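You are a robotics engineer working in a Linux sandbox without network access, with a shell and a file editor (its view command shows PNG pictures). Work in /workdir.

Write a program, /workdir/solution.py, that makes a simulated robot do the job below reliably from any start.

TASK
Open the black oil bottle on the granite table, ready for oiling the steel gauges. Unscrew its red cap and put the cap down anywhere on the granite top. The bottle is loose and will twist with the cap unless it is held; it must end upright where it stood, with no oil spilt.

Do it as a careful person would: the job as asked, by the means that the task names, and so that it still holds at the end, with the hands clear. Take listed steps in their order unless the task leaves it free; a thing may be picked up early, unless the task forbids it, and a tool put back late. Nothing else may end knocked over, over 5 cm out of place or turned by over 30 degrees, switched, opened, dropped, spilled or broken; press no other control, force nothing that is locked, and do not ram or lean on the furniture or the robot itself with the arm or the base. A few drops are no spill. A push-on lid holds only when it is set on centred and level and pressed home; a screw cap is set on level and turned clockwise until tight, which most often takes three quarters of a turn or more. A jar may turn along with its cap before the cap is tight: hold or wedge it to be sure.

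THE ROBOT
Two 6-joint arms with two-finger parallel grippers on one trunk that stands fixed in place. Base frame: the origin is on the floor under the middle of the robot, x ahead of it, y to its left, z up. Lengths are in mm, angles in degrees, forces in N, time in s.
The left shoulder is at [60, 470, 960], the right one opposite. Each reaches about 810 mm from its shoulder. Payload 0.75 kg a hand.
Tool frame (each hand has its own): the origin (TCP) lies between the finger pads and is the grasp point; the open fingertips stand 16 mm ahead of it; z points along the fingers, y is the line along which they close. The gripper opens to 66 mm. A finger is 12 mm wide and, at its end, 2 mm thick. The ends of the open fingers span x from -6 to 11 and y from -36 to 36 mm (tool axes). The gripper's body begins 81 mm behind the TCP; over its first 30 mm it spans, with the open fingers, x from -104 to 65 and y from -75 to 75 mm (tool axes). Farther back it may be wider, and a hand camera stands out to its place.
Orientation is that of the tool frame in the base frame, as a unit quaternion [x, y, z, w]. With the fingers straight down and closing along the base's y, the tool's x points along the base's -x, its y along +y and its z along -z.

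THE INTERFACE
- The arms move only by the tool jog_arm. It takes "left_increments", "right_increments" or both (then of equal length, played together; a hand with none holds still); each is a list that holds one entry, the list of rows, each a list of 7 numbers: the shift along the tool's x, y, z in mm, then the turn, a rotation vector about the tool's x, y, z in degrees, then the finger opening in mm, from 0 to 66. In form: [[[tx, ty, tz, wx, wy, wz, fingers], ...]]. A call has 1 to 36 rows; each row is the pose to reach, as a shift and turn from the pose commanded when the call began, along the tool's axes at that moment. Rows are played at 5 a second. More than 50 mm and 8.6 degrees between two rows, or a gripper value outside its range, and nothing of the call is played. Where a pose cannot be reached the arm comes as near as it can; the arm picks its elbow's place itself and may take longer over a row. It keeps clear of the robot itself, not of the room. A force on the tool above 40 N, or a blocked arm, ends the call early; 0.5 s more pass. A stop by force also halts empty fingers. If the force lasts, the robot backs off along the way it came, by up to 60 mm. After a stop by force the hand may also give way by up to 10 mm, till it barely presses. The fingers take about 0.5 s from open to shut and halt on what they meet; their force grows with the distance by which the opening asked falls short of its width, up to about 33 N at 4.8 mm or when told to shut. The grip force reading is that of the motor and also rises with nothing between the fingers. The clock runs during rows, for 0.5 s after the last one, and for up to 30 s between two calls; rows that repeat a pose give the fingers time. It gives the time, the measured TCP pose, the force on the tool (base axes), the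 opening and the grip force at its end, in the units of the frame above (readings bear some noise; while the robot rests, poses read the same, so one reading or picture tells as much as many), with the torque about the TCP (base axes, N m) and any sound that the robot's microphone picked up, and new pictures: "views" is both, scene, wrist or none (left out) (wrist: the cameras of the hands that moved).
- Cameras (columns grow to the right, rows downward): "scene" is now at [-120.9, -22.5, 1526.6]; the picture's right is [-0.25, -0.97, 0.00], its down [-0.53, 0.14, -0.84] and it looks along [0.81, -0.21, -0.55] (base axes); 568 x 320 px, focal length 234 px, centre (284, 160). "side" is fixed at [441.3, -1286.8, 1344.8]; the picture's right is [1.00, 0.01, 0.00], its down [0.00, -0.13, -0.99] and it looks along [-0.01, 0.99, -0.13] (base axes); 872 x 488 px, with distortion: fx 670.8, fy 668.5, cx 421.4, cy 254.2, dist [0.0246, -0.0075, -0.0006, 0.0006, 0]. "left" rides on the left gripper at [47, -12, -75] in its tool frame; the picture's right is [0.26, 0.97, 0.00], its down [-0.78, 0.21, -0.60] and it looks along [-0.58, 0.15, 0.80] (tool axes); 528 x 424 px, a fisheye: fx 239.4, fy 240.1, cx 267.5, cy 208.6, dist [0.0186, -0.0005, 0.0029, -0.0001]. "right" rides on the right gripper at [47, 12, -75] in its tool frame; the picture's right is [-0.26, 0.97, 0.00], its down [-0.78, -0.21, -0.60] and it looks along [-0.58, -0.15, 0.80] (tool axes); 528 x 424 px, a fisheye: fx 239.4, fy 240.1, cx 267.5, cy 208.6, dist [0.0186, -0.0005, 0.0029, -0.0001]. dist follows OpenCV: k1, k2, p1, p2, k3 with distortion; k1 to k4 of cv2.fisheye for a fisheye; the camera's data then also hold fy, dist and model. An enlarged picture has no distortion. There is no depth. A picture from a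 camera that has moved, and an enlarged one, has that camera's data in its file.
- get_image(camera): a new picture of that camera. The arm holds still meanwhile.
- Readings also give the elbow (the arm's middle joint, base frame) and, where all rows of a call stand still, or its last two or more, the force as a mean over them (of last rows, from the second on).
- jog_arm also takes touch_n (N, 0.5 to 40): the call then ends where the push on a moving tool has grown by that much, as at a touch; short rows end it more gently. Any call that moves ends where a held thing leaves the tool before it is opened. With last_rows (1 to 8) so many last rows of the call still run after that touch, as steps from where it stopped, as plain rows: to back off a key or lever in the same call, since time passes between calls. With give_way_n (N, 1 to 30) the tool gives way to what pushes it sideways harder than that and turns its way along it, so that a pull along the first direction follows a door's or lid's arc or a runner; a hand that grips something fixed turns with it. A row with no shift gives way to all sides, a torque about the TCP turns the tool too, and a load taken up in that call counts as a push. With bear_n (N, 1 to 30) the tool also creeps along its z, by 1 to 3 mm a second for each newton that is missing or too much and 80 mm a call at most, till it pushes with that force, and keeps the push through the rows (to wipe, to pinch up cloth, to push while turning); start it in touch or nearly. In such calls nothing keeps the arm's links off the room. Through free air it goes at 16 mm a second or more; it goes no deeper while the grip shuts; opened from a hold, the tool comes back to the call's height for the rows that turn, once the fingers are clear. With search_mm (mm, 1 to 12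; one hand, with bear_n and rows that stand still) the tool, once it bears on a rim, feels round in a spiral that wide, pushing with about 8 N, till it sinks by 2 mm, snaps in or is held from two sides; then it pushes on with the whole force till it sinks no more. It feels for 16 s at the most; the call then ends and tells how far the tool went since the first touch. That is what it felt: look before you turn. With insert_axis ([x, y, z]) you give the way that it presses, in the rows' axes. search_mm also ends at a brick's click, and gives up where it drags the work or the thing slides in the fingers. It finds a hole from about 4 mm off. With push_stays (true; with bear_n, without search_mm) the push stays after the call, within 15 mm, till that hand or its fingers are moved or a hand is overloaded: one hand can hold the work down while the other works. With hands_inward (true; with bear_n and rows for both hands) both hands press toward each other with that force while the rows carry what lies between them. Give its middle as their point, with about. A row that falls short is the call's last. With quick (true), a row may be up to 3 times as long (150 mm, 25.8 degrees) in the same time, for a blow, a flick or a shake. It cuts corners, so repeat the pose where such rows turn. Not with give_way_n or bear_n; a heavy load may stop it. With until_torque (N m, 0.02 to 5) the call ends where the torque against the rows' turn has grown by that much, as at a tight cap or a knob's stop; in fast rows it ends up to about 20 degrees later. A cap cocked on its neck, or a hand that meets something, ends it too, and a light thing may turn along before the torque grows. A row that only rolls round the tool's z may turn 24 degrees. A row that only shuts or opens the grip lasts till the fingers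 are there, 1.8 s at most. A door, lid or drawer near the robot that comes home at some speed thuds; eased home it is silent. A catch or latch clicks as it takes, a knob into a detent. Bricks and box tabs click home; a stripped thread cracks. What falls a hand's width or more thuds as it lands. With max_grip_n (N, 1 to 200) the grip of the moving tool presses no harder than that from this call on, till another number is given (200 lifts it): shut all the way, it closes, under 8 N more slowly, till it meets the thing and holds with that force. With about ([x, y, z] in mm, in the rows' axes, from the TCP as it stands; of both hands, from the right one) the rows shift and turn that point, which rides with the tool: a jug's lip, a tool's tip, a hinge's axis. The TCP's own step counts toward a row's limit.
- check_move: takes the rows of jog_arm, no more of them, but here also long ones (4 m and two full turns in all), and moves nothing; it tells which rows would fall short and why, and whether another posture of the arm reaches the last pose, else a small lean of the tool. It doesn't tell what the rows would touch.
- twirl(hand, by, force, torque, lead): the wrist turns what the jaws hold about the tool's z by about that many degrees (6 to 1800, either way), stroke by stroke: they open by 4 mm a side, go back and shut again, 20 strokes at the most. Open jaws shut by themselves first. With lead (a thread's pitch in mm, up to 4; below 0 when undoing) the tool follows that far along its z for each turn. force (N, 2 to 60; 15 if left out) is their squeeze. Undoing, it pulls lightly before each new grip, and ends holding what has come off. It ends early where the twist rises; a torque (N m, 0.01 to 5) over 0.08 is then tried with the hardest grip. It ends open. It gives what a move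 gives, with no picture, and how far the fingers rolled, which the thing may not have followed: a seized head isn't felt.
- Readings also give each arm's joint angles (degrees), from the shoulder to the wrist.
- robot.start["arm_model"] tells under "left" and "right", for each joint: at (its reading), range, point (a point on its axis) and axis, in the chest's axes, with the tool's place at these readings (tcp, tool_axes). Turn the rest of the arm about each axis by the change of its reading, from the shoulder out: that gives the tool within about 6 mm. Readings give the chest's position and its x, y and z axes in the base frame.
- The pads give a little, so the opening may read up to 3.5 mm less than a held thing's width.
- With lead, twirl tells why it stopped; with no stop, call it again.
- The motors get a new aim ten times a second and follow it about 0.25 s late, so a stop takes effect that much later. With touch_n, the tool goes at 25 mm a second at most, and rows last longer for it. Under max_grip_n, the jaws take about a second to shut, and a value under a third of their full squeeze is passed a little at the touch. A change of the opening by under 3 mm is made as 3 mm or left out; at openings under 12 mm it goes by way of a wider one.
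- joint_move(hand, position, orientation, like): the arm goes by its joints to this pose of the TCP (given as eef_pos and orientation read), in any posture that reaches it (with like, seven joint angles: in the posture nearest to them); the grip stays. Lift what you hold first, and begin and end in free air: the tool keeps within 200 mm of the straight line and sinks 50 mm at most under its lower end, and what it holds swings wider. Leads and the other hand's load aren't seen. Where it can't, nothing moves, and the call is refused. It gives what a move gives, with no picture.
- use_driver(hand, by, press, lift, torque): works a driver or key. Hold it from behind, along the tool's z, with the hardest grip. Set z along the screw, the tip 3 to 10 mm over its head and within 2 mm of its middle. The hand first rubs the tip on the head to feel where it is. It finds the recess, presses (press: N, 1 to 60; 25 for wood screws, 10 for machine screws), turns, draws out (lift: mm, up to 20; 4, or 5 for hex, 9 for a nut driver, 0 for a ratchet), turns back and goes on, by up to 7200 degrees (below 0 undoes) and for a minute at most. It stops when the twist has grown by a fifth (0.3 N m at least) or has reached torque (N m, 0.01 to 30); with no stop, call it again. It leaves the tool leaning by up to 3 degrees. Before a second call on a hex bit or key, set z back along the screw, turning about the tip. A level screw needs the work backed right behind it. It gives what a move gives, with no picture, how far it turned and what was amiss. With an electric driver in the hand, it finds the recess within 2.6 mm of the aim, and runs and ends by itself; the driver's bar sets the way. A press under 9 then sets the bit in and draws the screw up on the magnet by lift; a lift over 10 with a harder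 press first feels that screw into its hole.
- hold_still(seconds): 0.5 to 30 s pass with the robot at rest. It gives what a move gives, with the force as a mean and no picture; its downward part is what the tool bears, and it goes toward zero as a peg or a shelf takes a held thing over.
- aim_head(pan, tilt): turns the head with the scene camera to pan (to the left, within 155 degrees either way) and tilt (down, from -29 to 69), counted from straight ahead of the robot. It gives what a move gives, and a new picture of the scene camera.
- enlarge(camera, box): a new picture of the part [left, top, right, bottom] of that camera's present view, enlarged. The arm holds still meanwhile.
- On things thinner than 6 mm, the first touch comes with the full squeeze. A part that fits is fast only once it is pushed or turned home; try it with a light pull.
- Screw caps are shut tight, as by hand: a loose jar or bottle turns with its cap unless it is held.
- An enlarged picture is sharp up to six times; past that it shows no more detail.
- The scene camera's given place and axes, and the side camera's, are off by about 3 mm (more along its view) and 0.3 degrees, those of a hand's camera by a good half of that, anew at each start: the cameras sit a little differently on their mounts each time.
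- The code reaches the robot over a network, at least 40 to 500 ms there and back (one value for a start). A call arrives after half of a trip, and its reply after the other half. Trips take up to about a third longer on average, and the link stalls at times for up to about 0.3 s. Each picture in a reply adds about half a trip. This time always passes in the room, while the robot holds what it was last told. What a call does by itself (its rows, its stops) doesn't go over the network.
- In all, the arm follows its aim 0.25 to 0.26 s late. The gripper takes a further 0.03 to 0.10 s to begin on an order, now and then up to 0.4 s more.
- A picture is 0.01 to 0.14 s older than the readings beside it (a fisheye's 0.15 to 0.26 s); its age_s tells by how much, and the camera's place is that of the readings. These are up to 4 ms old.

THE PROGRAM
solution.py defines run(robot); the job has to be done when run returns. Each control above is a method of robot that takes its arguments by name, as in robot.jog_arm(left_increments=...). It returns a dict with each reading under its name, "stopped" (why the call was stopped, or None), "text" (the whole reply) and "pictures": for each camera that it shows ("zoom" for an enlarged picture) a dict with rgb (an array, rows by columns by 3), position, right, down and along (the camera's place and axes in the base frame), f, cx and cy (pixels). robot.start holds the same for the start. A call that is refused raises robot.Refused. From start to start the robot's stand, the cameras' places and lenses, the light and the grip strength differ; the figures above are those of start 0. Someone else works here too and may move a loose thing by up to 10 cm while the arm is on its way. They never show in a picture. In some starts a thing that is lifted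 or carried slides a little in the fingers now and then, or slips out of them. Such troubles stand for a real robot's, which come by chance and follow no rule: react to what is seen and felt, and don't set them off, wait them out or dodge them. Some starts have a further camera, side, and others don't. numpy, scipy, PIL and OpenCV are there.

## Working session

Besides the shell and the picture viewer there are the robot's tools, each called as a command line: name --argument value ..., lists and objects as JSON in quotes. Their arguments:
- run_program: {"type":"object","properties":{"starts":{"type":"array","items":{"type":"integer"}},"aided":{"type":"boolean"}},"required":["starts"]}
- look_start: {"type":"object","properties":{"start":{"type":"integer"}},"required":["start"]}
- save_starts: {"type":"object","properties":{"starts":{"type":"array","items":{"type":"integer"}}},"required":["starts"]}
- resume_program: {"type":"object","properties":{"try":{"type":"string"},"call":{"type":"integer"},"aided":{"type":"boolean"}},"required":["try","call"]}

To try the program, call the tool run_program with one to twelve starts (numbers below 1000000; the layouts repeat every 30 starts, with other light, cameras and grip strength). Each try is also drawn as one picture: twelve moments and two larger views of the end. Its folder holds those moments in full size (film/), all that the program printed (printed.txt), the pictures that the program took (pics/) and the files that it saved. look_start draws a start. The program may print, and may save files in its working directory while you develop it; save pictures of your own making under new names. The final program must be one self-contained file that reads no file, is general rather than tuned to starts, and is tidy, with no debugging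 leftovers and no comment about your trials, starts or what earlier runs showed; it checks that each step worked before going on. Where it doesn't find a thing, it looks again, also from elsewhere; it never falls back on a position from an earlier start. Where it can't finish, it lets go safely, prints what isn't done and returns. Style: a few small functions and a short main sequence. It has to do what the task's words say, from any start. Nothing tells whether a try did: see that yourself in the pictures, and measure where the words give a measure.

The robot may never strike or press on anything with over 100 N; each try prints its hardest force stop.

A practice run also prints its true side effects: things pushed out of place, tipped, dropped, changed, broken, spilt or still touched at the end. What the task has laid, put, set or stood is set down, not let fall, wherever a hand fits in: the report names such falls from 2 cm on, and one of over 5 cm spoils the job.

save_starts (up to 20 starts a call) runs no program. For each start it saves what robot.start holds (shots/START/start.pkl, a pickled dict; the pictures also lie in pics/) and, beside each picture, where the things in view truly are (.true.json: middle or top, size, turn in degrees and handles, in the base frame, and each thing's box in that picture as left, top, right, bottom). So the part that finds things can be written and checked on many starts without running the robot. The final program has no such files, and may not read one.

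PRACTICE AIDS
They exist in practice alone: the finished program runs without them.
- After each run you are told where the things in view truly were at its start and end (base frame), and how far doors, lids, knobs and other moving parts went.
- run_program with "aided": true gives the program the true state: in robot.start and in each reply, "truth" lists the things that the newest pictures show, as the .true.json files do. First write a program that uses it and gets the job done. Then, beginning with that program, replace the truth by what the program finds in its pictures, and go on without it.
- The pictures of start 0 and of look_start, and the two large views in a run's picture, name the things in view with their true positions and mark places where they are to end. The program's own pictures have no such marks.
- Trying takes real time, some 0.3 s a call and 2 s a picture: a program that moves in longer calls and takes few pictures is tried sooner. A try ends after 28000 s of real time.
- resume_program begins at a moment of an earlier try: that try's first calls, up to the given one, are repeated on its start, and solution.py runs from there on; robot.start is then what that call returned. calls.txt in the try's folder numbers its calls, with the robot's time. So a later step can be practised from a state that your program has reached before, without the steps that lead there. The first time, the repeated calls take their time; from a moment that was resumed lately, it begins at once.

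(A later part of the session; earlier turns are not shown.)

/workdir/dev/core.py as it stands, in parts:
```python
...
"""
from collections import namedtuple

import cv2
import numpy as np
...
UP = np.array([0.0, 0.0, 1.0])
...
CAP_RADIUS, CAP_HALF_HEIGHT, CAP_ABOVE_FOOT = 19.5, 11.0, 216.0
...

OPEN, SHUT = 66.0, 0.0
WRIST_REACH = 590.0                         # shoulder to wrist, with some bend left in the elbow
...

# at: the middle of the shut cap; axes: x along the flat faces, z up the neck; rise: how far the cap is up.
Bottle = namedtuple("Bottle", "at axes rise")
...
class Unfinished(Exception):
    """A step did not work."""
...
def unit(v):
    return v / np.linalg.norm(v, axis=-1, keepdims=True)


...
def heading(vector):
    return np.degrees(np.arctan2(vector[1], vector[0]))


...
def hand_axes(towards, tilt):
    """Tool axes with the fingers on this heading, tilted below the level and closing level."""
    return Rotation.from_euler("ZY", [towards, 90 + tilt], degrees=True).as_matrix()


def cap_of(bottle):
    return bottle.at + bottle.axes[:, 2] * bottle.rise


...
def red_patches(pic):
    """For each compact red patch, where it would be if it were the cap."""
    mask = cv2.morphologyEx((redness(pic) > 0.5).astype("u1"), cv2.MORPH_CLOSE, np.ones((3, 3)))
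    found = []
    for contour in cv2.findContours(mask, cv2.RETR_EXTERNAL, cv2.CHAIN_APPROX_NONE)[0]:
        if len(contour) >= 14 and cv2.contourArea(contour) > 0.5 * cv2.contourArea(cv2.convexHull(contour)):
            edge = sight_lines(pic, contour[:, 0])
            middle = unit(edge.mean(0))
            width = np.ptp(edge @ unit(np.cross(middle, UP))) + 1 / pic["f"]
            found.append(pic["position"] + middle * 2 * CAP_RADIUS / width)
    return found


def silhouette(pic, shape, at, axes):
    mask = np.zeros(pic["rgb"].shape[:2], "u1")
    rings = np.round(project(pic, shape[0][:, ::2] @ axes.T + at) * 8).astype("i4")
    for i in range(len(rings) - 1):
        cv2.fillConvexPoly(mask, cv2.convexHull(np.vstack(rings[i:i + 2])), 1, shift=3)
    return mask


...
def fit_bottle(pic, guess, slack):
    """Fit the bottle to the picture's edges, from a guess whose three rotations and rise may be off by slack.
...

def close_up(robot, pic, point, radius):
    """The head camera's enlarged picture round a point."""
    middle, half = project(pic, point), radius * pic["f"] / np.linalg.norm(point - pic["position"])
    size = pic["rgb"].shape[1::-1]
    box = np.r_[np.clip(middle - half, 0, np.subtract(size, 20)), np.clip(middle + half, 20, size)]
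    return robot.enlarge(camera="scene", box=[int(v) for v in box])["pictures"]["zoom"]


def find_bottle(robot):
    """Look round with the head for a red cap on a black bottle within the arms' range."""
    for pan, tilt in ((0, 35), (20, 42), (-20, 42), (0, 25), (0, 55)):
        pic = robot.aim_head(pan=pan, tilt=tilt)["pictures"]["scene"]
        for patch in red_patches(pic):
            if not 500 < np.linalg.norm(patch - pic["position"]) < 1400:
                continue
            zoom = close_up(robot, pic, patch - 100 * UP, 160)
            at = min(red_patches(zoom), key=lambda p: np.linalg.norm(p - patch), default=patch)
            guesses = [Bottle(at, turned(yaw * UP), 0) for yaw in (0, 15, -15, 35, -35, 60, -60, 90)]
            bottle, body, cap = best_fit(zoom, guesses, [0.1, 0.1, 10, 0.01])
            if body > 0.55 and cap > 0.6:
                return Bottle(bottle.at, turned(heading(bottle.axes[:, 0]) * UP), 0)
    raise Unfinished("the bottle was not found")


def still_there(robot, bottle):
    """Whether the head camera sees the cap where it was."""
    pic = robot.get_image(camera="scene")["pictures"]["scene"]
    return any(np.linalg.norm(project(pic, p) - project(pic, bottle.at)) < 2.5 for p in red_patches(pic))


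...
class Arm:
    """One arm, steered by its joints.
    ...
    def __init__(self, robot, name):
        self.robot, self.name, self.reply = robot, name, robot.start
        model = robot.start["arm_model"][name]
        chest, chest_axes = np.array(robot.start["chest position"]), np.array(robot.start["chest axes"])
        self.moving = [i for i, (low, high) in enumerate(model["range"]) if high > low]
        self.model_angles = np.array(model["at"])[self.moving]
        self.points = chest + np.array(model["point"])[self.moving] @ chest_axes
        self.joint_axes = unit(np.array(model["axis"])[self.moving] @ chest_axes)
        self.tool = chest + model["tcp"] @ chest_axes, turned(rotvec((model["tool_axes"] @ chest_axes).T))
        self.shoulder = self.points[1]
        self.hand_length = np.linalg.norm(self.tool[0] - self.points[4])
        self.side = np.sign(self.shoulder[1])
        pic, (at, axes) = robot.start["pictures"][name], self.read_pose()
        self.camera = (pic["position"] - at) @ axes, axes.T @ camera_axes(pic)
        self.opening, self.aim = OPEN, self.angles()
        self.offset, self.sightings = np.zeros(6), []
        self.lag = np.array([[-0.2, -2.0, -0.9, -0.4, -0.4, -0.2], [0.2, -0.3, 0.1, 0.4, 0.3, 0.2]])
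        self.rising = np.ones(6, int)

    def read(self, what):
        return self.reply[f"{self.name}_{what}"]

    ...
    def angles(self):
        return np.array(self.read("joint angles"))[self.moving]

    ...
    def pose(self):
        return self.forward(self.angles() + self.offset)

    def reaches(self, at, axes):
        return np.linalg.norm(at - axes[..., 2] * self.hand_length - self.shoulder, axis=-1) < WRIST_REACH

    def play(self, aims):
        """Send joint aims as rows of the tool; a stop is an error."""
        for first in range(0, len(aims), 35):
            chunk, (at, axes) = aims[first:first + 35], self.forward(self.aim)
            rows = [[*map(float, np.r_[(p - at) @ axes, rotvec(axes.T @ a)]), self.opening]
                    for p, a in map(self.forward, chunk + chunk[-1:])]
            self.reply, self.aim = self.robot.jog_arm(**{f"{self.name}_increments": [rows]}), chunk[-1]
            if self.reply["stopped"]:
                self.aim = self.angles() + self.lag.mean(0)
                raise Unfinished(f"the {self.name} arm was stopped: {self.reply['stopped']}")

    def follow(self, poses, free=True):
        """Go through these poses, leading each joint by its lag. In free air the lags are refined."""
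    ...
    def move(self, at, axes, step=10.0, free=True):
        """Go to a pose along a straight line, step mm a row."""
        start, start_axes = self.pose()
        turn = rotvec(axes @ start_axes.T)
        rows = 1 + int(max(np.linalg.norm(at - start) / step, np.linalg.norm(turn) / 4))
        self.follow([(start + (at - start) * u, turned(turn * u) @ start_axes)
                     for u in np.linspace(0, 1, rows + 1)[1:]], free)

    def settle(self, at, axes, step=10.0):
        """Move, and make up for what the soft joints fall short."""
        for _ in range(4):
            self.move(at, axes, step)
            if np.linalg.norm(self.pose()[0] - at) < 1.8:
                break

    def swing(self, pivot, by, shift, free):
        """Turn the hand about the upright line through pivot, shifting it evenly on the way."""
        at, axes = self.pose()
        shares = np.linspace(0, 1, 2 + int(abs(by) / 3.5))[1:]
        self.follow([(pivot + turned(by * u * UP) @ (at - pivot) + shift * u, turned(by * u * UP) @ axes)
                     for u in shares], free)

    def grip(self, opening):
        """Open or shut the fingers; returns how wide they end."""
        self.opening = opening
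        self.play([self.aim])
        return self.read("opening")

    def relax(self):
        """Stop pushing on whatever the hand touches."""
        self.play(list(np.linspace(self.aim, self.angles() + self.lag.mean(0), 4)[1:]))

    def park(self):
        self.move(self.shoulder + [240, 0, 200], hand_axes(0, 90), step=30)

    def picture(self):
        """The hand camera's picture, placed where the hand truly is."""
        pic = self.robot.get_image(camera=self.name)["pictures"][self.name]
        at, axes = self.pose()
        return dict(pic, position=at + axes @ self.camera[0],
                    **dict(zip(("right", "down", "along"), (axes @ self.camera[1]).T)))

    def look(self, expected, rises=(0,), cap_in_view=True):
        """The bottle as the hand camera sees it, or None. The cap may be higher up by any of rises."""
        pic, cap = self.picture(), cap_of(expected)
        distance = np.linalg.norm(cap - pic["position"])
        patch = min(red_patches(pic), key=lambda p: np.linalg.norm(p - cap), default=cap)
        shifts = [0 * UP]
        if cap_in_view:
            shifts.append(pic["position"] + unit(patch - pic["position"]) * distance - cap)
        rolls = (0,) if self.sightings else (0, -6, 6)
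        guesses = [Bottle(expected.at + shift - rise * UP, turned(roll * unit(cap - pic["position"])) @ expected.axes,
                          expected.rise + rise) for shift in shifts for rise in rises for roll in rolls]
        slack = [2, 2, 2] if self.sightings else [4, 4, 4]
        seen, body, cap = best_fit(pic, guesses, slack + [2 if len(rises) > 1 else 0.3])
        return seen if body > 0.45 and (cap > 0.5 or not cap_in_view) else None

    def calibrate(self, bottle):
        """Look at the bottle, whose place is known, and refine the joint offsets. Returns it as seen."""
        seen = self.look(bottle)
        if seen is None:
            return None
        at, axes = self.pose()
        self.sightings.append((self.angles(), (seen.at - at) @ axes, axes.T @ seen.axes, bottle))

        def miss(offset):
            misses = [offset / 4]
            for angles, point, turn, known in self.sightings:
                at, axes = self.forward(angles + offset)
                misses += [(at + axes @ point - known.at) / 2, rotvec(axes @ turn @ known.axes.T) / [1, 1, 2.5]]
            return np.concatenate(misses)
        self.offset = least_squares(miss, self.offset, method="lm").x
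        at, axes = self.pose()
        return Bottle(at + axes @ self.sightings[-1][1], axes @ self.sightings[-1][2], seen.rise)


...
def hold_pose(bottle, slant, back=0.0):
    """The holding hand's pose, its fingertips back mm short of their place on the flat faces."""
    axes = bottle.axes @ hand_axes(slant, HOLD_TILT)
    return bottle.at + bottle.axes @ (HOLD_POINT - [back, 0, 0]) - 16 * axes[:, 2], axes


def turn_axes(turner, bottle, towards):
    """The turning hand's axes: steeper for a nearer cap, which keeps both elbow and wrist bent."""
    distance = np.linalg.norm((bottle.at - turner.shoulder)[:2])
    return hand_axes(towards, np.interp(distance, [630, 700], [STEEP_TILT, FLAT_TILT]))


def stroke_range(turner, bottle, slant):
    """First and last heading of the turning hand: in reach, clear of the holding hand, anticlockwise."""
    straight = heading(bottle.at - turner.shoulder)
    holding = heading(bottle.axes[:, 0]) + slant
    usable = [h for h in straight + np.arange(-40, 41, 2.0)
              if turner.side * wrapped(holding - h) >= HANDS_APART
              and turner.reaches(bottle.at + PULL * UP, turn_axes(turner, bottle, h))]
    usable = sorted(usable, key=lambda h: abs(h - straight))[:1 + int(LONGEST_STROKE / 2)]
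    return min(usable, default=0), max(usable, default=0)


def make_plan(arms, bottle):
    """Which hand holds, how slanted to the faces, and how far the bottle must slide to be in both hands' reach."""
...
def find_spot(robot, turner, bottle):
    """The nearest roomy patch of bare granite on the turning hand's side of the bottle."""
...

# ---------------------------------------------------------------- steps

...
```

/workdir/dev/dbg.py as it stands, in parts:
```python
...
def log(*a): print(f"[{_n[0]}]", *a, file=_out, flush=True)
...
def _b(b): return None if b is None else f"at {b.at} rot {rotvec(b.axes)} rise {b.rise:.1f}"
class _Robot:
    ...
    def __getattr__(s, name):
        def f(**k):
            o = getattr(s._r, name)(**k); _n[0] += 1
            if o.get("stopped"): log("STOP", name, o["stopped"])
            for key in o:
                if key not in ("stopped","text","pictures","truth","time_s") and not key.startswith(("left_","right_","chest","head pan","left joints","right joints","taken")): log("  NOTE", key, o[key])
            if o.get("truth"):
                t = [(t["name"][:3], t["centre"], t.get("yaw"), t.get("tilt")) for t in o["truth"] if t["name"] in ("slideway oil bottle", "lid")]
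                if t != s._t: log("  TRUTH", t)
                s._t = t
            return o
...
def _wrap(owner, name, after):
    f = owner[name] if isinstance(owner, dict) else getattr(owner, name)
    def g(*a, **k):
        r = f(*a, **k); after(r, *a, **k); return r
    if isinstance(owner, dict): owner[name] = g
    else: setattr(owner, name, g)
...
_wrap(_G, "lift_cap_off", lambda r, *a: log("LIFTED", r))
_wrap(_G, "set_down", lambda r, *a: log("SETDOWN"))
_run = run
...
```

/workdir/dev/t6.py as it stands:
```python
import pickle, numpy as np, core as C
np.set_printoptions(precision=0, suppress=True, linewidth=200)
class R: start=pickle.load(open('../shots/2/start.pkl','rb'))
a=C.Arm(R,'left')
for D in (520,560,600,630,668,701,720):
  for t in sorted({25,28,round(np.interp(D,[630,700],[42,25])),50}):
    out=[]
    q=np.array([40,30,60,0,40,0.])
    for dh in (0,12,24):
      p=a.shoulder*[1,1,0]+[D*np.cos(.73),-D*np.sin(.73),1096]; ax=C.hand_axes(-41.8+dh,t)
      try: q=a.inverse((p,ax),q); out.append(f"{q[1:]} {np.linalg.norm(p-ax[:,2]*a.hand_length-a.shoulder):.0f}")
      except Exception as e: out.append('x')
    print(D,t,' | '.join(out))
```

View /workdir/pics/v.png

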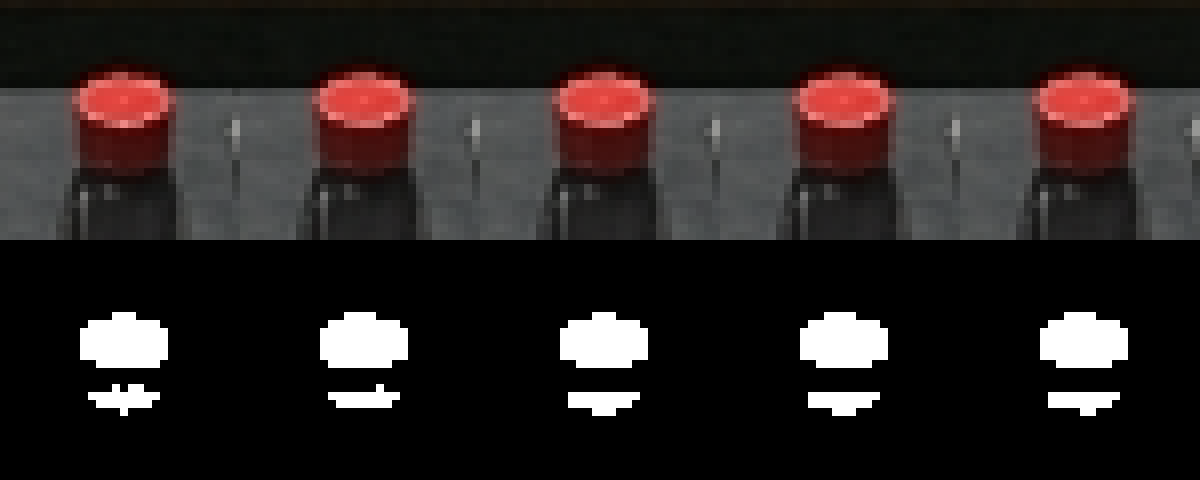

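```bash
cd /workdir/runs; python - <<'E'
import re,glob,numpy as np
for d in sorted(glob.glob('00[789]_*')):
    F={'l':[0],'r':[0]}; el={'l':[],'r':[]}
    for l in open(d+'/dbg.txt'):
        m=re.search(r'(go|push|grip) ([lr]) .* F \[([^\]]*)\]',l)
        if m:
            F[m[2]].append(np.linalg.norm([float(x) for x in m[3].split(',')]))
            k=re.search(r' t [\d.]+ \[([^\]]*)\]',l)
            if k: el[m[2]].append(float(k[1].split()[2]))
    print(d,{k:round(max(v)) for k,v in F.items()},{k:min(v,default=0) for k,v in el.items()})
E
sed -n '/LIFTED/,/SETDOWN/p' 009_start17/dbg.txt | cut -c1-150; grep SPOT 009_start17/dbg.txt
```

```text
007_start0 {'l': 25, 'r': 29} {'l': 0, 'r': 0}
007_start1 {'l': 30, 'r': 30} {'l': 0, 'r': 0}
007_start2 {'l': 35, 'r': 26} {'l': 0, 'r': 0}
008_start2 {'l': 36, 'r': 31} {'l': 36.6, 'r': 58.7}
008_start3 {'l': 33, 'r': 29} {'l': 48.3, 'r': 52.4}
008_start4 {'l': 33, 'r': 32} {'l': 40.0, 'r': 36.1}
008_start5 {'l': 34, 'r': 25} {'l': 41.3, 'r': 57.6}
008_start8 {'l': 36, 'r': 23} {'l': 38.8, 'r': 59.5}
008_start9 {'l': 32, 'r': 25} {'l': 50.1, 'r': 53.6}
009_start13 {'l': 38, 'r': 25} {'l': 44.1, 'r': 58.1}
009_start14 {'l': 35, 'r': 26} {'l': 39.7, 'r': 57.5}
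009_start15 {'l': 39, 'r': 24} {'l': 34.7, 'r': 61.2}
009_start16 {'l': 38, 'r': 25} {'l': 37.9, 'r': 59.3}
009_start17 {'l': 36, 'r': 27} {'l': 40.2, 'r': 59.2}
009_start18 {'l': 38, 'r': 27} {'l': 28.7, 'r': 60.1}
009_start19 {'l': 38, 'r': 22} {'l': 42.2, 'r': 61.7}
009_start20 {'l': 37, 'r': 23} {'l': 30.8, 'r': 58.5}
009_start21 {'l': 36, 'r': 28} {'l': 37.4, 'r': 58.1}
009_start22 {'l': 36, 'r': 25} {'l': 32.7, 'r': 60.7}
009_start23 {'l': 39, 'r': 28} {'l': 39.4, 'r': 60.1}
009_start24 {'l': 37, 'r': 25} {'l': 34.3, 'r': 57.2}
[135] LIFTED [1.5 0.2 2. ]
[136]   TRUTH [('sli', [579.0, 3.0, 991.0], 0.0, 0), ('lid', [584.0, 72.0, 1142.0], -73.0, 1)]
[136]    go l [ 581.5   68.4 1144.5] [-42.4  24.9  -0.4] F [20.6, -16.1, 8.2] op 36.3 err [-2.2  0.4  3.7] 6
[137]   TRUTH [('sli', [579.0, 3.0, 991.0], 0.0, 0), ('lid', [598.0, 198.0, 940.0], -58.0, 16)]
[137]    go l [597.4 194.4 942.1] [-27.1  41.4  -0.5] F [3.4, -1.6, 6.2] op 36.3 err [-0.4  1.2  4.1] 17
[138]   TRUTH [('sli', [579.0, 3.0, 991.0], 0.0, 0), ('lid', [601.0, 198.0, 914.0], -58.0, 17)]
[138]    go l [599.7 194.8 915.3] [-26.8  42.2  -0.2] F [-0.8, 0.3, 4.0] op 36.3 err [ 1.9  1.6 -1.6] 5
[139]   TRUTH [('sli', [579.0, 3.0, 991.0], 0.0, 0), ('lid', [601.0, 197.0, 915.0], -58.0, 16)]
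[139]    go l [600.4 194.7 918. ] [-27.1  41.8   0.3] F [9.0, -5.3, -6.3] op 36.3 err [2.6 1.5 1. ] 1
[140]   TRUTH [('sli', [579.0, 3.0, 991.0], 0.0, 0), ('lid', [600.0, 197.0, 918.0], -58.0, 16)]
[140]    go l [598.6 193.4 919.5] [-27.   41.8  -0. ] F [18.8, -8.0, -4.1] op 36.3 err [0.8 0.2 2.5] 1
[141]   TRUTH [('sli', [579.0, 3.0, 991.0], 0.0, 0), ('lid', [597.0, 196.0, 913.0], -59.0, 17)]
[141]    go l [596.2 192.2 915.2] [-27.8  42.3  -0.1] F [-6.4, 3.0, 1.4] op 36.3 err [-1.6 -1.  -1.7] 1
[142]   TRUTH [('sli', [579.0, 3.0, 991.0], 0.0, 0), ('lid', [597.0, 196.0, 901.0], -58.0, 17)]
[142]    push l [596.9 193.1 903.1] [-27.4  42.4  -0.1] F [0.4, -0.2, 3.9] op 36.3 err [ 0.7  0.8 -0.1] 5
[143]   TRUTH [('sli', [579.0, 3.0, 992.0], 0.0, 0), ('lid', [597.0, 196.0, 897.0], -58.0, 17)]
[143]    push l [596.8 193.1 899.5] [-27.5  42.    0. ] F [5.0, -2.1, 8.2] op 36.3 err [0.6 0.8 2.3] 2
[144]   TRUTH [('sli', [579.0, 3.0, 991.0], 0.0, 0), ('lid', [598.0, 195.0, 897.0], -58.0, 16)]
[144]    push l [597.9 192.5 899.8] [-27.4  41.4  -0.1] F [1.5, 0.0, 11.1] op 36.3 err [1.7 0.2 8.6] 3
[145]   TRUTH [('sli', [579.0, 3.0, 991.0], 0.0, 0), ('lid', [599.0, 195.0, 897.0], -58.0, 15)]
[145]    push l [598.3 191.4 899.2] [-27.6  40.5  -0.2] F [-1.3, 1.1, 13.9] op 36.3 err [ 2.1 -0.8 14. ] 5
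[146]   TRUTH [('sli', [579.0, 3.0, 992.0], 0.0, 0), ('lid', [599.0, 195.0, 897.0], -58.0, 15)]
[147]   TRUTH [('sli', [579.0, 3.0, 991.0], 0.0, 0), ('lid', [599.0, 192.0, 891.0], -54.0, 0)]
[147]   grip l [596.4 188.8 899.4] [-27.8  40.4  -0.3] F [12.3, -7.9, 0.5] op 65.7 0.1 t 238.2 [27.3 30.2 92.3  3.   7.5 -2.2]
[147] SETDOWN
[26] SPOT [598.4 193.2 879.5]
```

```bash
cd /workdir/dev; sed -i 's/for D in (.*/for D in (630,668,693,701,710):/; s/for t in sorted.*/for t in ((16,18,20,22) if D>690 else (24,28,32,36,40)):/; s/for dh in (0,12,24)/for dh in (0,16,22)/' t6.py; python t6.py
```

```text
630 24 [18. 81. -0. 15.  0.] 497 | [ 20.  78. -51.  27.  57.] 506 | [ 22.  75. -57.  34.  65.] 514
630 28 [19. 77. -0. 22.  0.] 509 | [ 21.  74. -40.  31.  47.] 517 | [ 23.  71. -47.  37.  56.] 524
630 32 [21. 73. -0. 29.  0.] 520 | [ 22.  70. -32.  36.  39.] 528 | [ 24.  67. -39.  41.  48.] 535
630 36 [22. 68. -0. 36.  0.] 533 | [ 24.  65. -26.  42.  33.] 540 | [ 26.  62. -33.  47.  42.] 546
630 40 [24. 63. -0. 43. -0.] 545 | [ 26.  60. -22.  48.  29.] 552 | [ 28.  57. -28.  52.  37.] 558
668 24 [26. 68. -0. 19.  0.] 532 | [ 29.  65. -43.  30.  49.] 541 | [ 31.  62. -50.  36.  57.] 548
668 28 [28. 64. -0. 26.  0.] 543 | [ 30.  60. -35.  35.  40.] 551 | [ 32.  57. -42.  41.  49.] 558
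668 32 [29. 59. -0. 34.  0.] 554 | [ 32.  55. -28.  41.  34.] 562 | [ 34.  51. -35.  46.  42.] 569
668 36 [32. 53. -0. 42.  0.] 566 | [ 34.  49. -23.  48.  29.] 574 | [ 36.  45. -29.  52.  37.] 580
668 40 [35. 46. -0. 50. -0.] 579 | [ 37.  41. -19.  55.  25.] 586 | [ 40.  36. -25.  60.  32.] 592
693 16 [30. 67. -0.  9.  0.] 536 | [ 33.  63. -62.  24.  66.] 546 | [ 35.  59. -65.  32.  71.] 554
693 18 [31. 65. -0. 12.  0.] 540 | [ 33.  61. -55.  26.  59.] 550 | [ 35.  57. -60.  33.  65.] 558
693 20 [31. 63. -0. 16.  0.] 545 | [ 34.  59. -48.  28.  53.] 554 | [ 36.  55. -55.  35.  60.] 562
693 22 [32. 61. -0. 20.  0.] 550 | [ 34.  57. -43.  30.  47.] 559 | [ 36.  53. -50.  37.  55.] 567
701 16 [32. 64. -0. 10.  0.] 544 | [ 35.  59. -59.  25.  63.] 553 | [ 37.  55. -63.  32.  68.] 561
701 18 [33. 62. -0. 14.  0.] 548 | [ 35.  57. -52.  26.  56.] 557 | [ 37.  53. -58.  34.  63.] 565
701 20 [33. 60. -0. 17.  0.] 552 | [ 36.  55. -46.  29.  50.] 562 | [ 38.  51. -53.  36.  58.] 570
701 22 [34. 57. -0. 21.  0.] 557 | [ 36.  53. -41.  31.  45.] 566 | [ 39.  49. -48.  38.  53.] 574
710 16 [34. 60. -0. 12.  0.] 552 | [ 37.  55. -56.  26.  59.] 562 | [ 40.  51. -60.  33.  65.] 570
710 18 [35. 58. -0. 15.  0.] 556 | [ 38.  53. -49.  28.  53.] 566 | [ 40.  49. -55.  35.  60.] 574
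710 20 [35. 56. -0. 19.  0.] 561 | [ 38.  51. -44.  30.  47.] 570 | [ 41.  46. -50.  37.  55.] 578
710 22 [36. 53. -0. 23.  0.] 566 | [ 39.  48. -39.  33.  43.] 575 | [ 42.  43. -46.  40.  50.] 582
```

```bash
cd /workdir/runs; grep -h PLAN 00*/dbg.txt | cut -d' ' -f2- | sort | uniq -c; for s in 15 18 20 22 13; do grep "FOUND" 009_start$s/dbg.txt | tail -1; grep "cal left" 009_start$s/dbg.txt | tail -1 | cut -c1-150; grep RANGE 009_start$s/dbg.txt; grep "grip l" 009_start$s/dbg.txt | sed 's/F \[.*\] op/ op/' | head -14 | cut -c1-140 | awk 'NR%3==1'; done
```

```text
     23 PLAN hold right 0.0 [0. 0. 0.]
      1 PLAN hold right 4.0 [0. 0. 0.]
[4] FOUND at [ 585.8    0.5 1095.6] rot [0.  0.  0.9] rise 0.0
[36]   cal left [-1.  -0.2  0.5  2.  -0.4  0.1] at [ 586.1    0.5 1097. ] rot [ 0.8  0.9 -0.4] rise 0.2
[36] RANGE -64 -22
[40]   grip l [ 586.5   -0.9 1098.5] [-63.8  24.6   0. ]  op 35.8 33.2 t 55.4 [ 35.6  42.1  40.4  38.8  43.2 -45.7]
[57]   grip l [ 587.6   -1.  1099.5] [-22.5  26.1   0.5]  op 66.0 0.0 t 84.3 [ 49.1  42.1  39.3 -37.3  43.1  38.8]
[73]   grip l [ 587.3   -1.1 1101. ] [-64.1  24.6   0. ]  op 35.6 33.3 t 111.1 [ 35.5  42.7  38.8  38.4  44.2 -45.1]
[88]   grip l [ 589.8   -2.6 1101.6] [-22.2  26.9  -0. ]  op 66.0 0.1 t 137.0 [ 49.   44.1  34.7 -35.   45.9  36.7]
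[100]   grip l [ 586.5    0.1 1102. ] [-63.7  25.    0.2]  op 35.9 33.3 t 159.1 [ 35.6  42.2  39.3  37.5  44.1 -44.4]
[39] FOUND at [ 576.    -2.1 1091.7] rot [0.  0.  0.4] rise 0.0
[72]   cal left [ 0.8 -1.8  2.8 -0.6 -2.7 -2.9] at [ 577.8   -4.1 1094.1] rot [ 1.   1.1 -0.3] rise 0.2
[72] RANGE -68 -22
[77]   grip l [ 578.7   -9.  1096.7] [-68.7  25.2  -0.3]  op 36.1 32.1 t 127.5 [ 33.6  46.7  32.4  43.7  51.2 -44.9]
[99]   grip l [ 580.8   -9.2 1099. ] [-23.2  26.2   0.5]  op 66.0 0.1 t 161.8 [ 48.2  44.1  36.1 -34.5  45.9  41.6]
[119]   grip l [ 582.1  -10.8 1098.7] [-68.6  25.1  -0.1]  op 35.8 31.7 t 191.4 [ 33.6  48.5  28.7  42.5  52.4 -43.2]
[134]   grip l [ 580.9  -10.  1092.8] [-23.8  27.2   1.1]  op 65.8 0.0 t 216.6 [ 48.1  44.6  35.8 -33.4  46.3  40.1]
[4] FOUND at [ 582.     3.7 1095.4] rot [0.  0.  0.4] rise 0.0
[36]   cal left [ 1.3 -2.2  2.7 -2.8 -3.6  1.8] at [ 583.9    2.7 1098.4] rot [ 0.8  0.8 -0.6] rise 0.2
[36] RANGE -66 -22
[41]   grip l [ 586.2   -0.6 1101.2] [-65.7  25.1   0.1]  op 35.8 33.4 t 53.4 [ 32.8  45.6  34.5  43.9  49.9 -47.6]
[58]   grip l [ 590.    -1.3 1104.2] [-22.3  26.7   0.7]  op 66.0 0.1 t 82.3 [ 46.7  45.8  32.6 -30.5  49.1  34.5]
[70]   grip l [ 585.4    0.2 1101.1] [-65.6  25.   -0. ]  op 36.0 33.2 t 105.0 [ 32.8  45.   35.7  44.3  49.3 -48. ]
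[82]   grip l [ 585.     0.7 1102.8] [-22.5  26.9   0.3]  op 66.0 0.1 t 128.3 [ 46.8  43.6  36.8 -31.1  47.4  36.1]
[99]   grip l [ 585.3    0.1 1103.5] [-65.9  24.7  -0.1]  op 36.2 32.4 t 154.5 [ 32.7  45.2  35.   44.6  49.8 -48.1]
[4] FOUND at [ 574.5    3.7 1097.3] rot [0.  0.  0.6] rise 0.0
[34]   cal left [ 1.5 -2.9  4.1 -3.3 -1.9 -1.9] at [ 575.9    0.9 1099.8] rot [ 0.7  0.8 -0.7] rise 0.2
[34] RANGE -68 -22
[39]   grip l [ 578.    -3.3 1104.8] [-68.4  24.9  -0.2]  op 34.7 33.3 t 57.2 [ 32.5  46.2  32.7  46.7  50.4 -46.2]
[62]   grip l [ 575.5   -1.7 1102.4] [-23.4  27.4   0.9]  op 66.0 0.1 t 94.2 [ 47.3  42.6  38.2 -30.9  45.3  39.7]
[76]   grip l [ 576.5   -0.6 1107.4] [-68.5  25.4  -0.1]  op 35.4 32.8 t 119.7 [ 32.4  45.6  33.   46.1  51.  -45.8]
[98]   grip l [ 576.9   -1.1 1102.8] [-23.6  27.5   0.3]  op 66.0 0.0 t 154.5 [ 47.   42.6  38.1 -30.   45.   39.3]
[4] FOUND at [ 592.2    2.8 1091.8] rot [0.  0.  0.3] rise 0.0
[35]   cal left [-0.4  1.2 -1.5 -0.7 -0.7 -1.2] at [ 591.1    3.9 1091.5] rot [ 0.5  0.6 -1.4] rise 0.2
[35] RANGE -61 -23
[39]   grip l [ 591.5    4.4 1091.7] [-61.7  25.3  -0.1]  op 36.5 33.0 t 49.4 [ 34.9  40.1  44.3  39.7  41.7 -42.6]
[54]   grip l [ 591.4    5.2 1095. ] [-23.3  26.1  -0.2]  op 65.9 0.1 t 74.0 [ 47.4  39.2  44.8 -33.5  40.5  39.9]
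[66]   grip l [ 590.7    5.3 1093. ] [-61.2  25.   -0. ]  op 36.5 33.1 t 93.8 [ 35.   39.3  45.7  39.9  40.6 -42.8]
[78]   grip l [ 592.1    7.1 1094.4] [-23.5  26.2   0.3]  op 65.9 0.1 t 115.7 [ 47.2  38.9  45.4 -33.4  40.2  39.3]
[95]   grip l [ 590.     6.4 1094.3] [-61.1  25.1   0.1]  op 36.8 33.3 t 138.6 [ 35.   38.9  46.1  39.6  40.6 -42.6]
```

```bash
cd /workdir/dev; cp core.py core_v2.py; python - <<'E'
s=open('core.py').read()
def rep(a,b,n=1):
    global s
    assert s.count(a)>=1,a
    s=s.replace(a,b)
rep('from collections import namedtuple\n','from collections import namedtuple\nfrom contextlib import contextmanager\n')
a=s.index('OPEN, SHUT = '); b=s.index('# at: the middle')
s=s[:a]+'''OPEN, SHUT, ON_CAP, ON_BODY = 66.0, 0.0, 37.0, 55.0   # finger openings
WRIST_REACH = 590.0                                   # shoulder to wrist, with some bend left in the elbow
HOLD_POINT = np.array([-14.0, 0.0, -118.0])           # holding fingertips, from the shut cap in the bottle's axes
HOLD_TILT, FLAT_TILT, STEEP_TILT = 5.0, 20.0, 42.0    # fingers below the level
HANDS_APART = 22.0                                    # least difference of the two hands' headings
LONGEST_STROKE, SHORTEST_STROKE = 48.0, 30.0
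PULL = 12.0                                           # upward lead in each stroke; only a free cap follows it
THREAD_RISE, FREE_RISE, CLEAR_RISE = 6.0, 13.0, 38.0  # the cap at the thread's end, surely past it, over the neck
HEAD_VIEWS = [(0, 35), (20, 42), (-20, 42), (0, 25), (0, 55)]

'''+s[b:]
rep('cv2.MORPH_CLOSE, np.ones((3, 3)))','cv2.MORPH_CLOSE, np.ones((5, 5)))')
rep('''    """Look round with the head for a red cap on a black bottle within the arms' range."""
    for pan, tilt in ((0, 35), (20, 42), (-20, 42), (0, 25), (0, 55)):
        pic = robot.aim_head(pan=pan, tilt=tilt)["pictures"]["scene"]
''','''    """Look round with the head for a red cap on a black bottle; None if there is none."""
    for pic in head_pictures(robot):
''')
rep('''    raise Unfinished("the bottle was not found")
''','''    return None


def find_cap(robot, arms, bottle):
    """Look with the head, then with the hands, for a red patch of the cap's size at the table's height."""
    height = bottle.at[2] - CAP_ABOVE_FOOT + CAP_HALF_HEIGHT
    for pic in chain(head_pictures(robot), (arm.picture() for arm in arms)):
        for sight in (patch - pic["position"] for patch in red_patches(pic)):
            stretch = (height - pic["position"][2]) / sight[2]
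            cap = pic["position"] + stretch * sight
            if 0.7 < stretch < 1.3 and np.linalg.norm(cap - bottle.at) < 600:
                return cap
    raise Unfinished("the cap is not to be seen on the table")
''')
rep('from contextlib import contextmanager\n','from contextlib import contextmanager\nfrom itertools import chain\n')
rep('''def close_up(robot''','''def head_pictures(robot):
    for pan, tilt in HEAD_VIEWS:
        yield robot.aim_head(pan=pan, tilt=tilt)["pictures"]["scene"]


def close_up(robot''')
rep('''            at = min(red_patches(zoom), key=lambda p: np.linalg.norm(p - patch), default=patch)
''','''            at = nearest_patch(zoom, patch)
''')
rep('''        patch = min(red_patches(pic), key=lambda p: np.linalg.norm(p - cap), default=cap)
        shifts = [0 * UP]
        if cap_in_view:
            shifts.append(pic["position"] + unit(patch - pic["position"]) * distance - cap)
''','''        shifts = [0 * UP]
        if cap_in_view:
            shifts.append(pic["position"] + unit(nearest_patch(pic, cap) - pic["position"]) * distance - cap)
''')
rep('''def silhouette(pic''','''def nearest_patch(pic, expected):
    return min(red_patches(pic), key=lambda patch: np.linalg.norm(patch - expected), default=expected)


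def silhouette(pic''')
rep('''        self.side = np.sign(self.shoulder[1])
''','''        self.side, self.reach = np.sign(self.shoulder[1]), WRIST_REACH
''')
rep('axis=-1) < WRIST_REACH','axis=-1) < self.reach')
rep('''                self.aim = self.angles() + self.lag.mean(0)
                raise''','''                self.aim = self.angles() + self.lag.mean(0)
                if "force" in self.reply["stopped"]:
                    self.reach -= 10  # near full stretch, the joints' friction reads as a large force
                raise''')
rep('''    def settle(self, at, axes, step=10.0):''','''    def settle(self, at, axes, step=10.0, within=1.8):''')
rep('''- at) < 1.8:''','''- at) < within:''')
rep('''        """Open or shut the fingers; returns how wide they end."""
        self.opening = opening
        self.play([self.aim])
        return self.read("opening")
''','''        self.opening = opening
        self.play([self.aim])

    def check_grip(self, width, what):
        if abs(self.read("opening") - width) > 6:
            raise Unfinished(f"the {what} is not in the {self.name} fingers")
''')
rep('[630, 700], [STEEP','[615, 700], [STEEP')
rep('turner.reaches(bottle.at + PULL * UP,','turner.reaches(bottle.at + CLEAR_RISE * UP,')
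a=s.index('# ---------------------------------------------------------------- steps')
s=s[:a]+'''def choose_picker(arms, bottle, cap):
    """The arm that reaches a cap on the table without passing close to the bottle, and its hand's axes."""
    for arm in sorted(arms, key=lambda arm: np.linalg.norm(arm.shoulder - cap)):
        axes = hand_axes(heading(cap - arm.shoulder), STEEP_TILT)
        under_arm = np.linspace(cap - 80 * axes[:, 2], arm.shoulder)
        if arm.reaches(cap + 50 * UP, axes) and np.linalg.norm((under_arm - bottle.at)[:, :2], axis=1).min() > 160:
            return arm, axes
    raise Unfinished("the cap has fallen where it cannot be picked up safely")


# ---------------------------------------------------------------- holding the bottle

def close_in(robot, plan, bottle):
    """Bring the open holding fingers round the bottle, watching that it stays where it was seen."""
    holder = plan.holder
    holder.sightings.clear()
    at, axes = hold_pose(bottle, plan.slant, back=140)
    holder.move(at + 25 * UP, axes, step=30)
    for back in (120, 90, 65):
        if not still_there(robot, bottle):
            raise Unfinished("the bottle was moved")
        seen = holder.calibrate(bottle)
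        holder.settle(*hold_pose(bottle._replace(at=seen.at), plan.slant, back))
    for back in (58, 30, 0):
        for _ in range(3):
            before, seen = seen, holder.look(seen, cap_in_view=False)
            if np.linalg.norm(seen.at - before.at) > 12:
                raise Unfinished("the bottle was moved")
            tips = seen.at + seen.axes @ HOLD_POINT
            aimed = bottle._replace(at=tips - bottle.axes @ HOLD_POINT)
            at, axes = holder.pose()
            ahead, aside, _ = (tips - at - 16 * axes[:, 2]) @ bottle.axes
            if abs(aside) < 2 or back == 0:
                break
            holder.settle(*hold_pose(aimed, plan.slant, ahead))
        holder.settle(*hold_pose(aimed, plan.slant, back), step=6)


def slide_bottle(holder, at, axes):
    """Slide the held bottle slowly over the table till the hand has this pose."""
    for _ in range(2):
        if np.linalg.norm((holder.pose()[0] - at)[:2]) > 8:
            holder.move(at, axes, step=4, free=False)
    holder.relax()
    holder.check_grip(ON_BODY, "bottle")


def back_off(plan, bottle):
    """Open the holding hand, draw it straight off the bottle and park it."""
    holder, along = plan.holder, bottle.axes[:, 0]
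    holder.grip(OPEN)
    at, axes = holder.pose()
    way = (at - hold_pose(bottle, plan.slant, back=100)[0]) @ along
    holder.move(at - max(way, 0) * along, axes, step=6)
    holder.park()


@contextmanager
def holding(robot, plan, bottle):
    """Hold the bottle by its flat faces in both hands' reach; afterwards leave it where it stood."""
    holder = plan.holder
    try:
        close_in(robot, plan, bottle)
        holder.grip(SHUT)
        holder.check_grip(ON_BODY, "bottle")
        at, axes = holder.pose()
        try:
            slide_bottle(holder, at + plan.slide, axes)
            yield bottle._replace(at=bottle.at + holder.pose()[0] - at)
        finally:
            slide_bottle(holder, at, axes)
    finally:
        back_off(plan, bottle)


# ---------------------------------------------------------------- handling the cap

def approach_cap(turner, bottle, first, last):
    """Bring the turning hand before the cap, measuring its joint offsets at both ends of the stroke."""
    turner.sightings.clear()
    for towards, back in (((first + last) / 2, 150), (last, 110), (last, 70), (first, 70), (first, 40)):
        axes = turn_axes(turner, bottle, towards)
        turner.move(bottle.at - back * axes[:, 2], axes, step=15 if turner.sightings else 30)
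        seen = turner.calibrate(bottle)
    return seen


def take_cap(turner, seen, towards):
    """Centre the open fingers on the cap and shut them."""
    for _ in range(5):
        turner.settle(cap_of(seen) + UP, turn_axes(turner, seen, towards), step=6, within=2.5)
        seen = turner.look(seen)
        if np.linalg.norm(turner.pose()[0] - cap_of(seen) - UP) < 3:
            break
    turner.grip(SHUT)
    turner.check_grip(ON_CAP, "cap")
    return seen


def pull_cap(turner, seen, by):
    """Turn the held cap by an angle while drawing it up; returns the bottle as then seen."""
    at, axes = turner.pose()
    held = (cap_of(seen) - at) @ axes
    turner.swing(cap_of(seen), by, PULL * UP, free=False)
    at, axes = turner.pose()
    expected = seen._replace(at=seen.at + at + axes @ held - cap_of(seen))
    return turner.look(expected, rises=np.linspace(0, PULL, 3))


def unscrew(turner, bottle, slant):
    """Turn the cap stroke by stroke, pulling lightly, till it rises with the fingers."""
    first, last = stroke_range(turner, bottle, slant)
    seen = approach_cap(turner, bottle, first, last)
    for _ in range(25):
        seen = take_cap(turner, seen, first)
        seen = pull_cap(turner, seen, last - first)
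        if THREAD_RISE < seen.rise <= FREE_RISE:
            seen = pull_cap(turner, seen, 0)
        if seen.rise > FREE_RISE:
            return seen
        turner.relax()
        turner.grip(OPEN)
        turner.swing(cap_of(seen), first - last, cap_of(seen) + UP - turner.pose()[0], free=True)
    raise Unfinished("the cap did not come off")


def lift_cap_off(turner, seen):
    """Lift the free cap clear of the neck, turning the hand to where it reaches highest."""
    at, axes = turner.pose()
    held = (cap_of(seen) - at) @ axes
    axes = turn_axes(turner, seen, heading(seen.at - turner.shoulder))
    clear = seen.at + CLEAR_RISE * UP - axes @ held
    for _ in range(2):
        turner.move(clear, axes, step=4, free=False)
        if turner.pose()[0][2] > clear[2] - 9:
            return
        clear = clear + 4 * UP
    raise Unfinished("the cap did not lift off the neck")


def pick_up_cap(arm, cap, axes):
    """Take the cap from the table, aiming by the hand camera."""
    for back in (140, 100, 60):
        arm.settle(cap - back * axes[:, 2], axes, step=20, within=4)
        before, cap = cap, nearest_patch(arm.picture(), cap)
        if not 0 < np.linalg.norm(cap - before) < back / 2:
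            raise Unfinished(f"the {arm.name} hand does not see the cap")
    arm.settle(cap + 6 * UP, axes, step=6, within=4)
    arm.grip(SHUT)
    arm.check_grip(ON_CAP, "cap")
    arm.move(cap + 60 * UP, axes, step=6)


def carry_cap(arm, spot):
    """Carry the held cap to just over the spot."""
    at, axes = arm.pose()
    arm.move(at + 70 * unit((spot - at) * [1, 1, 0]) + 5 * UP, axes, step=12)
    axes = hand_axes(heading(spot - arm.shoulder), STEEP_TILT)
    arm.move(spot + 56 * UP, axes, step=15)
    arm.settle(spot + 38 * UP, axes, step=6, within=4)
    arm.check_grip(ON_CAP, "cap")


def let_go(arm):
    """Lower what the fingers hold till something bears it, open them, withdraw and park."""
    if arm.opening == SHUT and arm.read("opening") > 15:
        at, axes = arm.pose()
        for depth in range(12, 300, 6):
            arm.move(at - depth * UP, axes, step=3, free=False)
            if arm.pose()[0][2] - (at[2] - depth) > 10:
                break
        arm.relax()
    arm.grip(OPEN)
    at, axes = arm.pose()
    arm.move(at + 35 * UP - 35 * axes[:, 2], axes, step=6)
    arm.park()


# ---------------------------------------------------------------- the job

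def open_bottle(robot, arms, bottle):
    """Hold the bottle, unscrew the cap and put it down; returns where."""
    plan = make_plan(arms, bottle)
    with holding(robot, plan, bottle) as held:
        spot = find_spot(robot, plan.turner, held)
        try:
            seen = unscrew(plan.turner, held, plan.slant)
            lift_cap_off(plan.turner, seen)
            carry_cap(plan.turner, spot)
        finally:
            let_go(plan.turner)
    return spot


def recover_cap(robot, arms, bottle):
    """Pick up a cap that has slipped onto the table and put it down properly; returns where."""
    cap = find_cap(robot, arms, bottle)
    arm, axes = choose_picker(arms, bottle, cap)
    spot = find_spot(robot, arm, bottle)
    try:
        pick_up_cap(arm, cap, axes)
        carry_cap(arm, spot)
    finally:
        let_go(arm)
    return spot


def check_cap(robot, arms, bottle, spot):
    if np.linalg.norm((find_cap(robot, arms, bottle) - spot)[:2]) > 50:
        raise Unfinished("the cap is not where it was put")


def bottle_in_place(robot, bottle):
    """Whether the head camera sees the bottle upright where it stood."""
    zoom = close_up(robot, next(head_pictures(robot)), bottle.at - 100 * UP, 160)
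    seen, body, _ = fit_bottle(zoom, bottle, [0.1, 0.1, 10, 0.01])
    return body > 0.5 and np.linalg.norm(seen.at - bottle.at) < 30


def run(robot):
    arms, bottle = [Arm(robot, "left"), Arm(robot, "right")], None
    for _ in range(6):
        try:
            for arm in arms:
                arm.park()
            capped = find_bottle(robot)
            bottle = capped or bottle
            if bottle is None:
                raise Unfinished("the bottle was not found")
            spot = open_bottle(robot, arms, bottle) if capped else recover_cap(robot, arms, bottle)
            check_cap(robot, arms, bottle, spot)
            if not bottle_in_place(robot, bottle):
                print("Not done: the cap is off and put down, but the bottle is not seen where it stood.")
            return
        except (Unfinished, robot.Refused) as error:
            problem = str(error)
            print("Starting afresh:", problem)
    print("Not done:", problem)
'''
rep('''        """The bottle as the hand camera sees it, or None. The cap may be higher up by any of rises."""''','''        """The bottle as the hand camera sees it. The cap may be higher up by any of rises."""''')
rep('''        return seen if body > 0.45 and (cap > 0.5 or not cap_in_view) else None
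''','''        if body < 0.45 or (cap_in_view and cap < 0.5):
            raise Unfinished(f"the {self.name} hand does not see the bottle")
        return seen
''')
rep('''        if seen is None:
            return None
''','')
open('core.py','w').write(s)
d=open('dbg.py').read()
d=d.replace('''_wrap(_G, "set_down", lambda r, *a: log("SETDOWN"))''','''_wrap(_G, "let_go", lambda r, *a: log("LETGO"))
_wrap(_G, "find_cap", lambda r, *a: log("CAP", r))
_wrap(_G, "nearest_patch", lambda r, p, e: log("   patch", r, "expected", e))
_wrap(_G, "bottle_in_place", lambda r, *a: log("INPLACE", r))
_wrap(_G, "fit_bottle", lambda r, *a: _L.__setitem__(0, r))
_L = [None]
_wrap(_G, "bottle_in_place", lambda r, *a: log("   last fit", _b(_L[0][0]), _L[0][1:]))
_print = print
def print(*a, **k):
    _print(*a, **k)
    if "file" not in k: log("PRINT", *a)''')
d=d.replace('"taken"))','"taken")) and "times;" not in key')
open('dbg.py','w').write(d)
E
cat core.py dbg.py > ../solution.py; python -m pyflakes core.py 2>/dev/null; python -c "import core"; grep -h "fit at" ../runs/00[89]*/dbg.txt | awk '{print $(NF-1), $NF}' | sort -n | head -20 | tr '\n' ';'
```

```text
0.19 0.09;0.19 0.10;0.42 1.00;0.46 1.00;0.47 1.00;0.47 1.00;0.47 1.00;0.49 1.00;0.49 1.00;0.49 1.00;0.50 1.00;0.51 1.00;0.51 1.00;0.51 1.00;0.51 1.00;0.52 1.00;0.52 1.00;0.52 1.00;0.52 1.00;0.53 1.00;
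```

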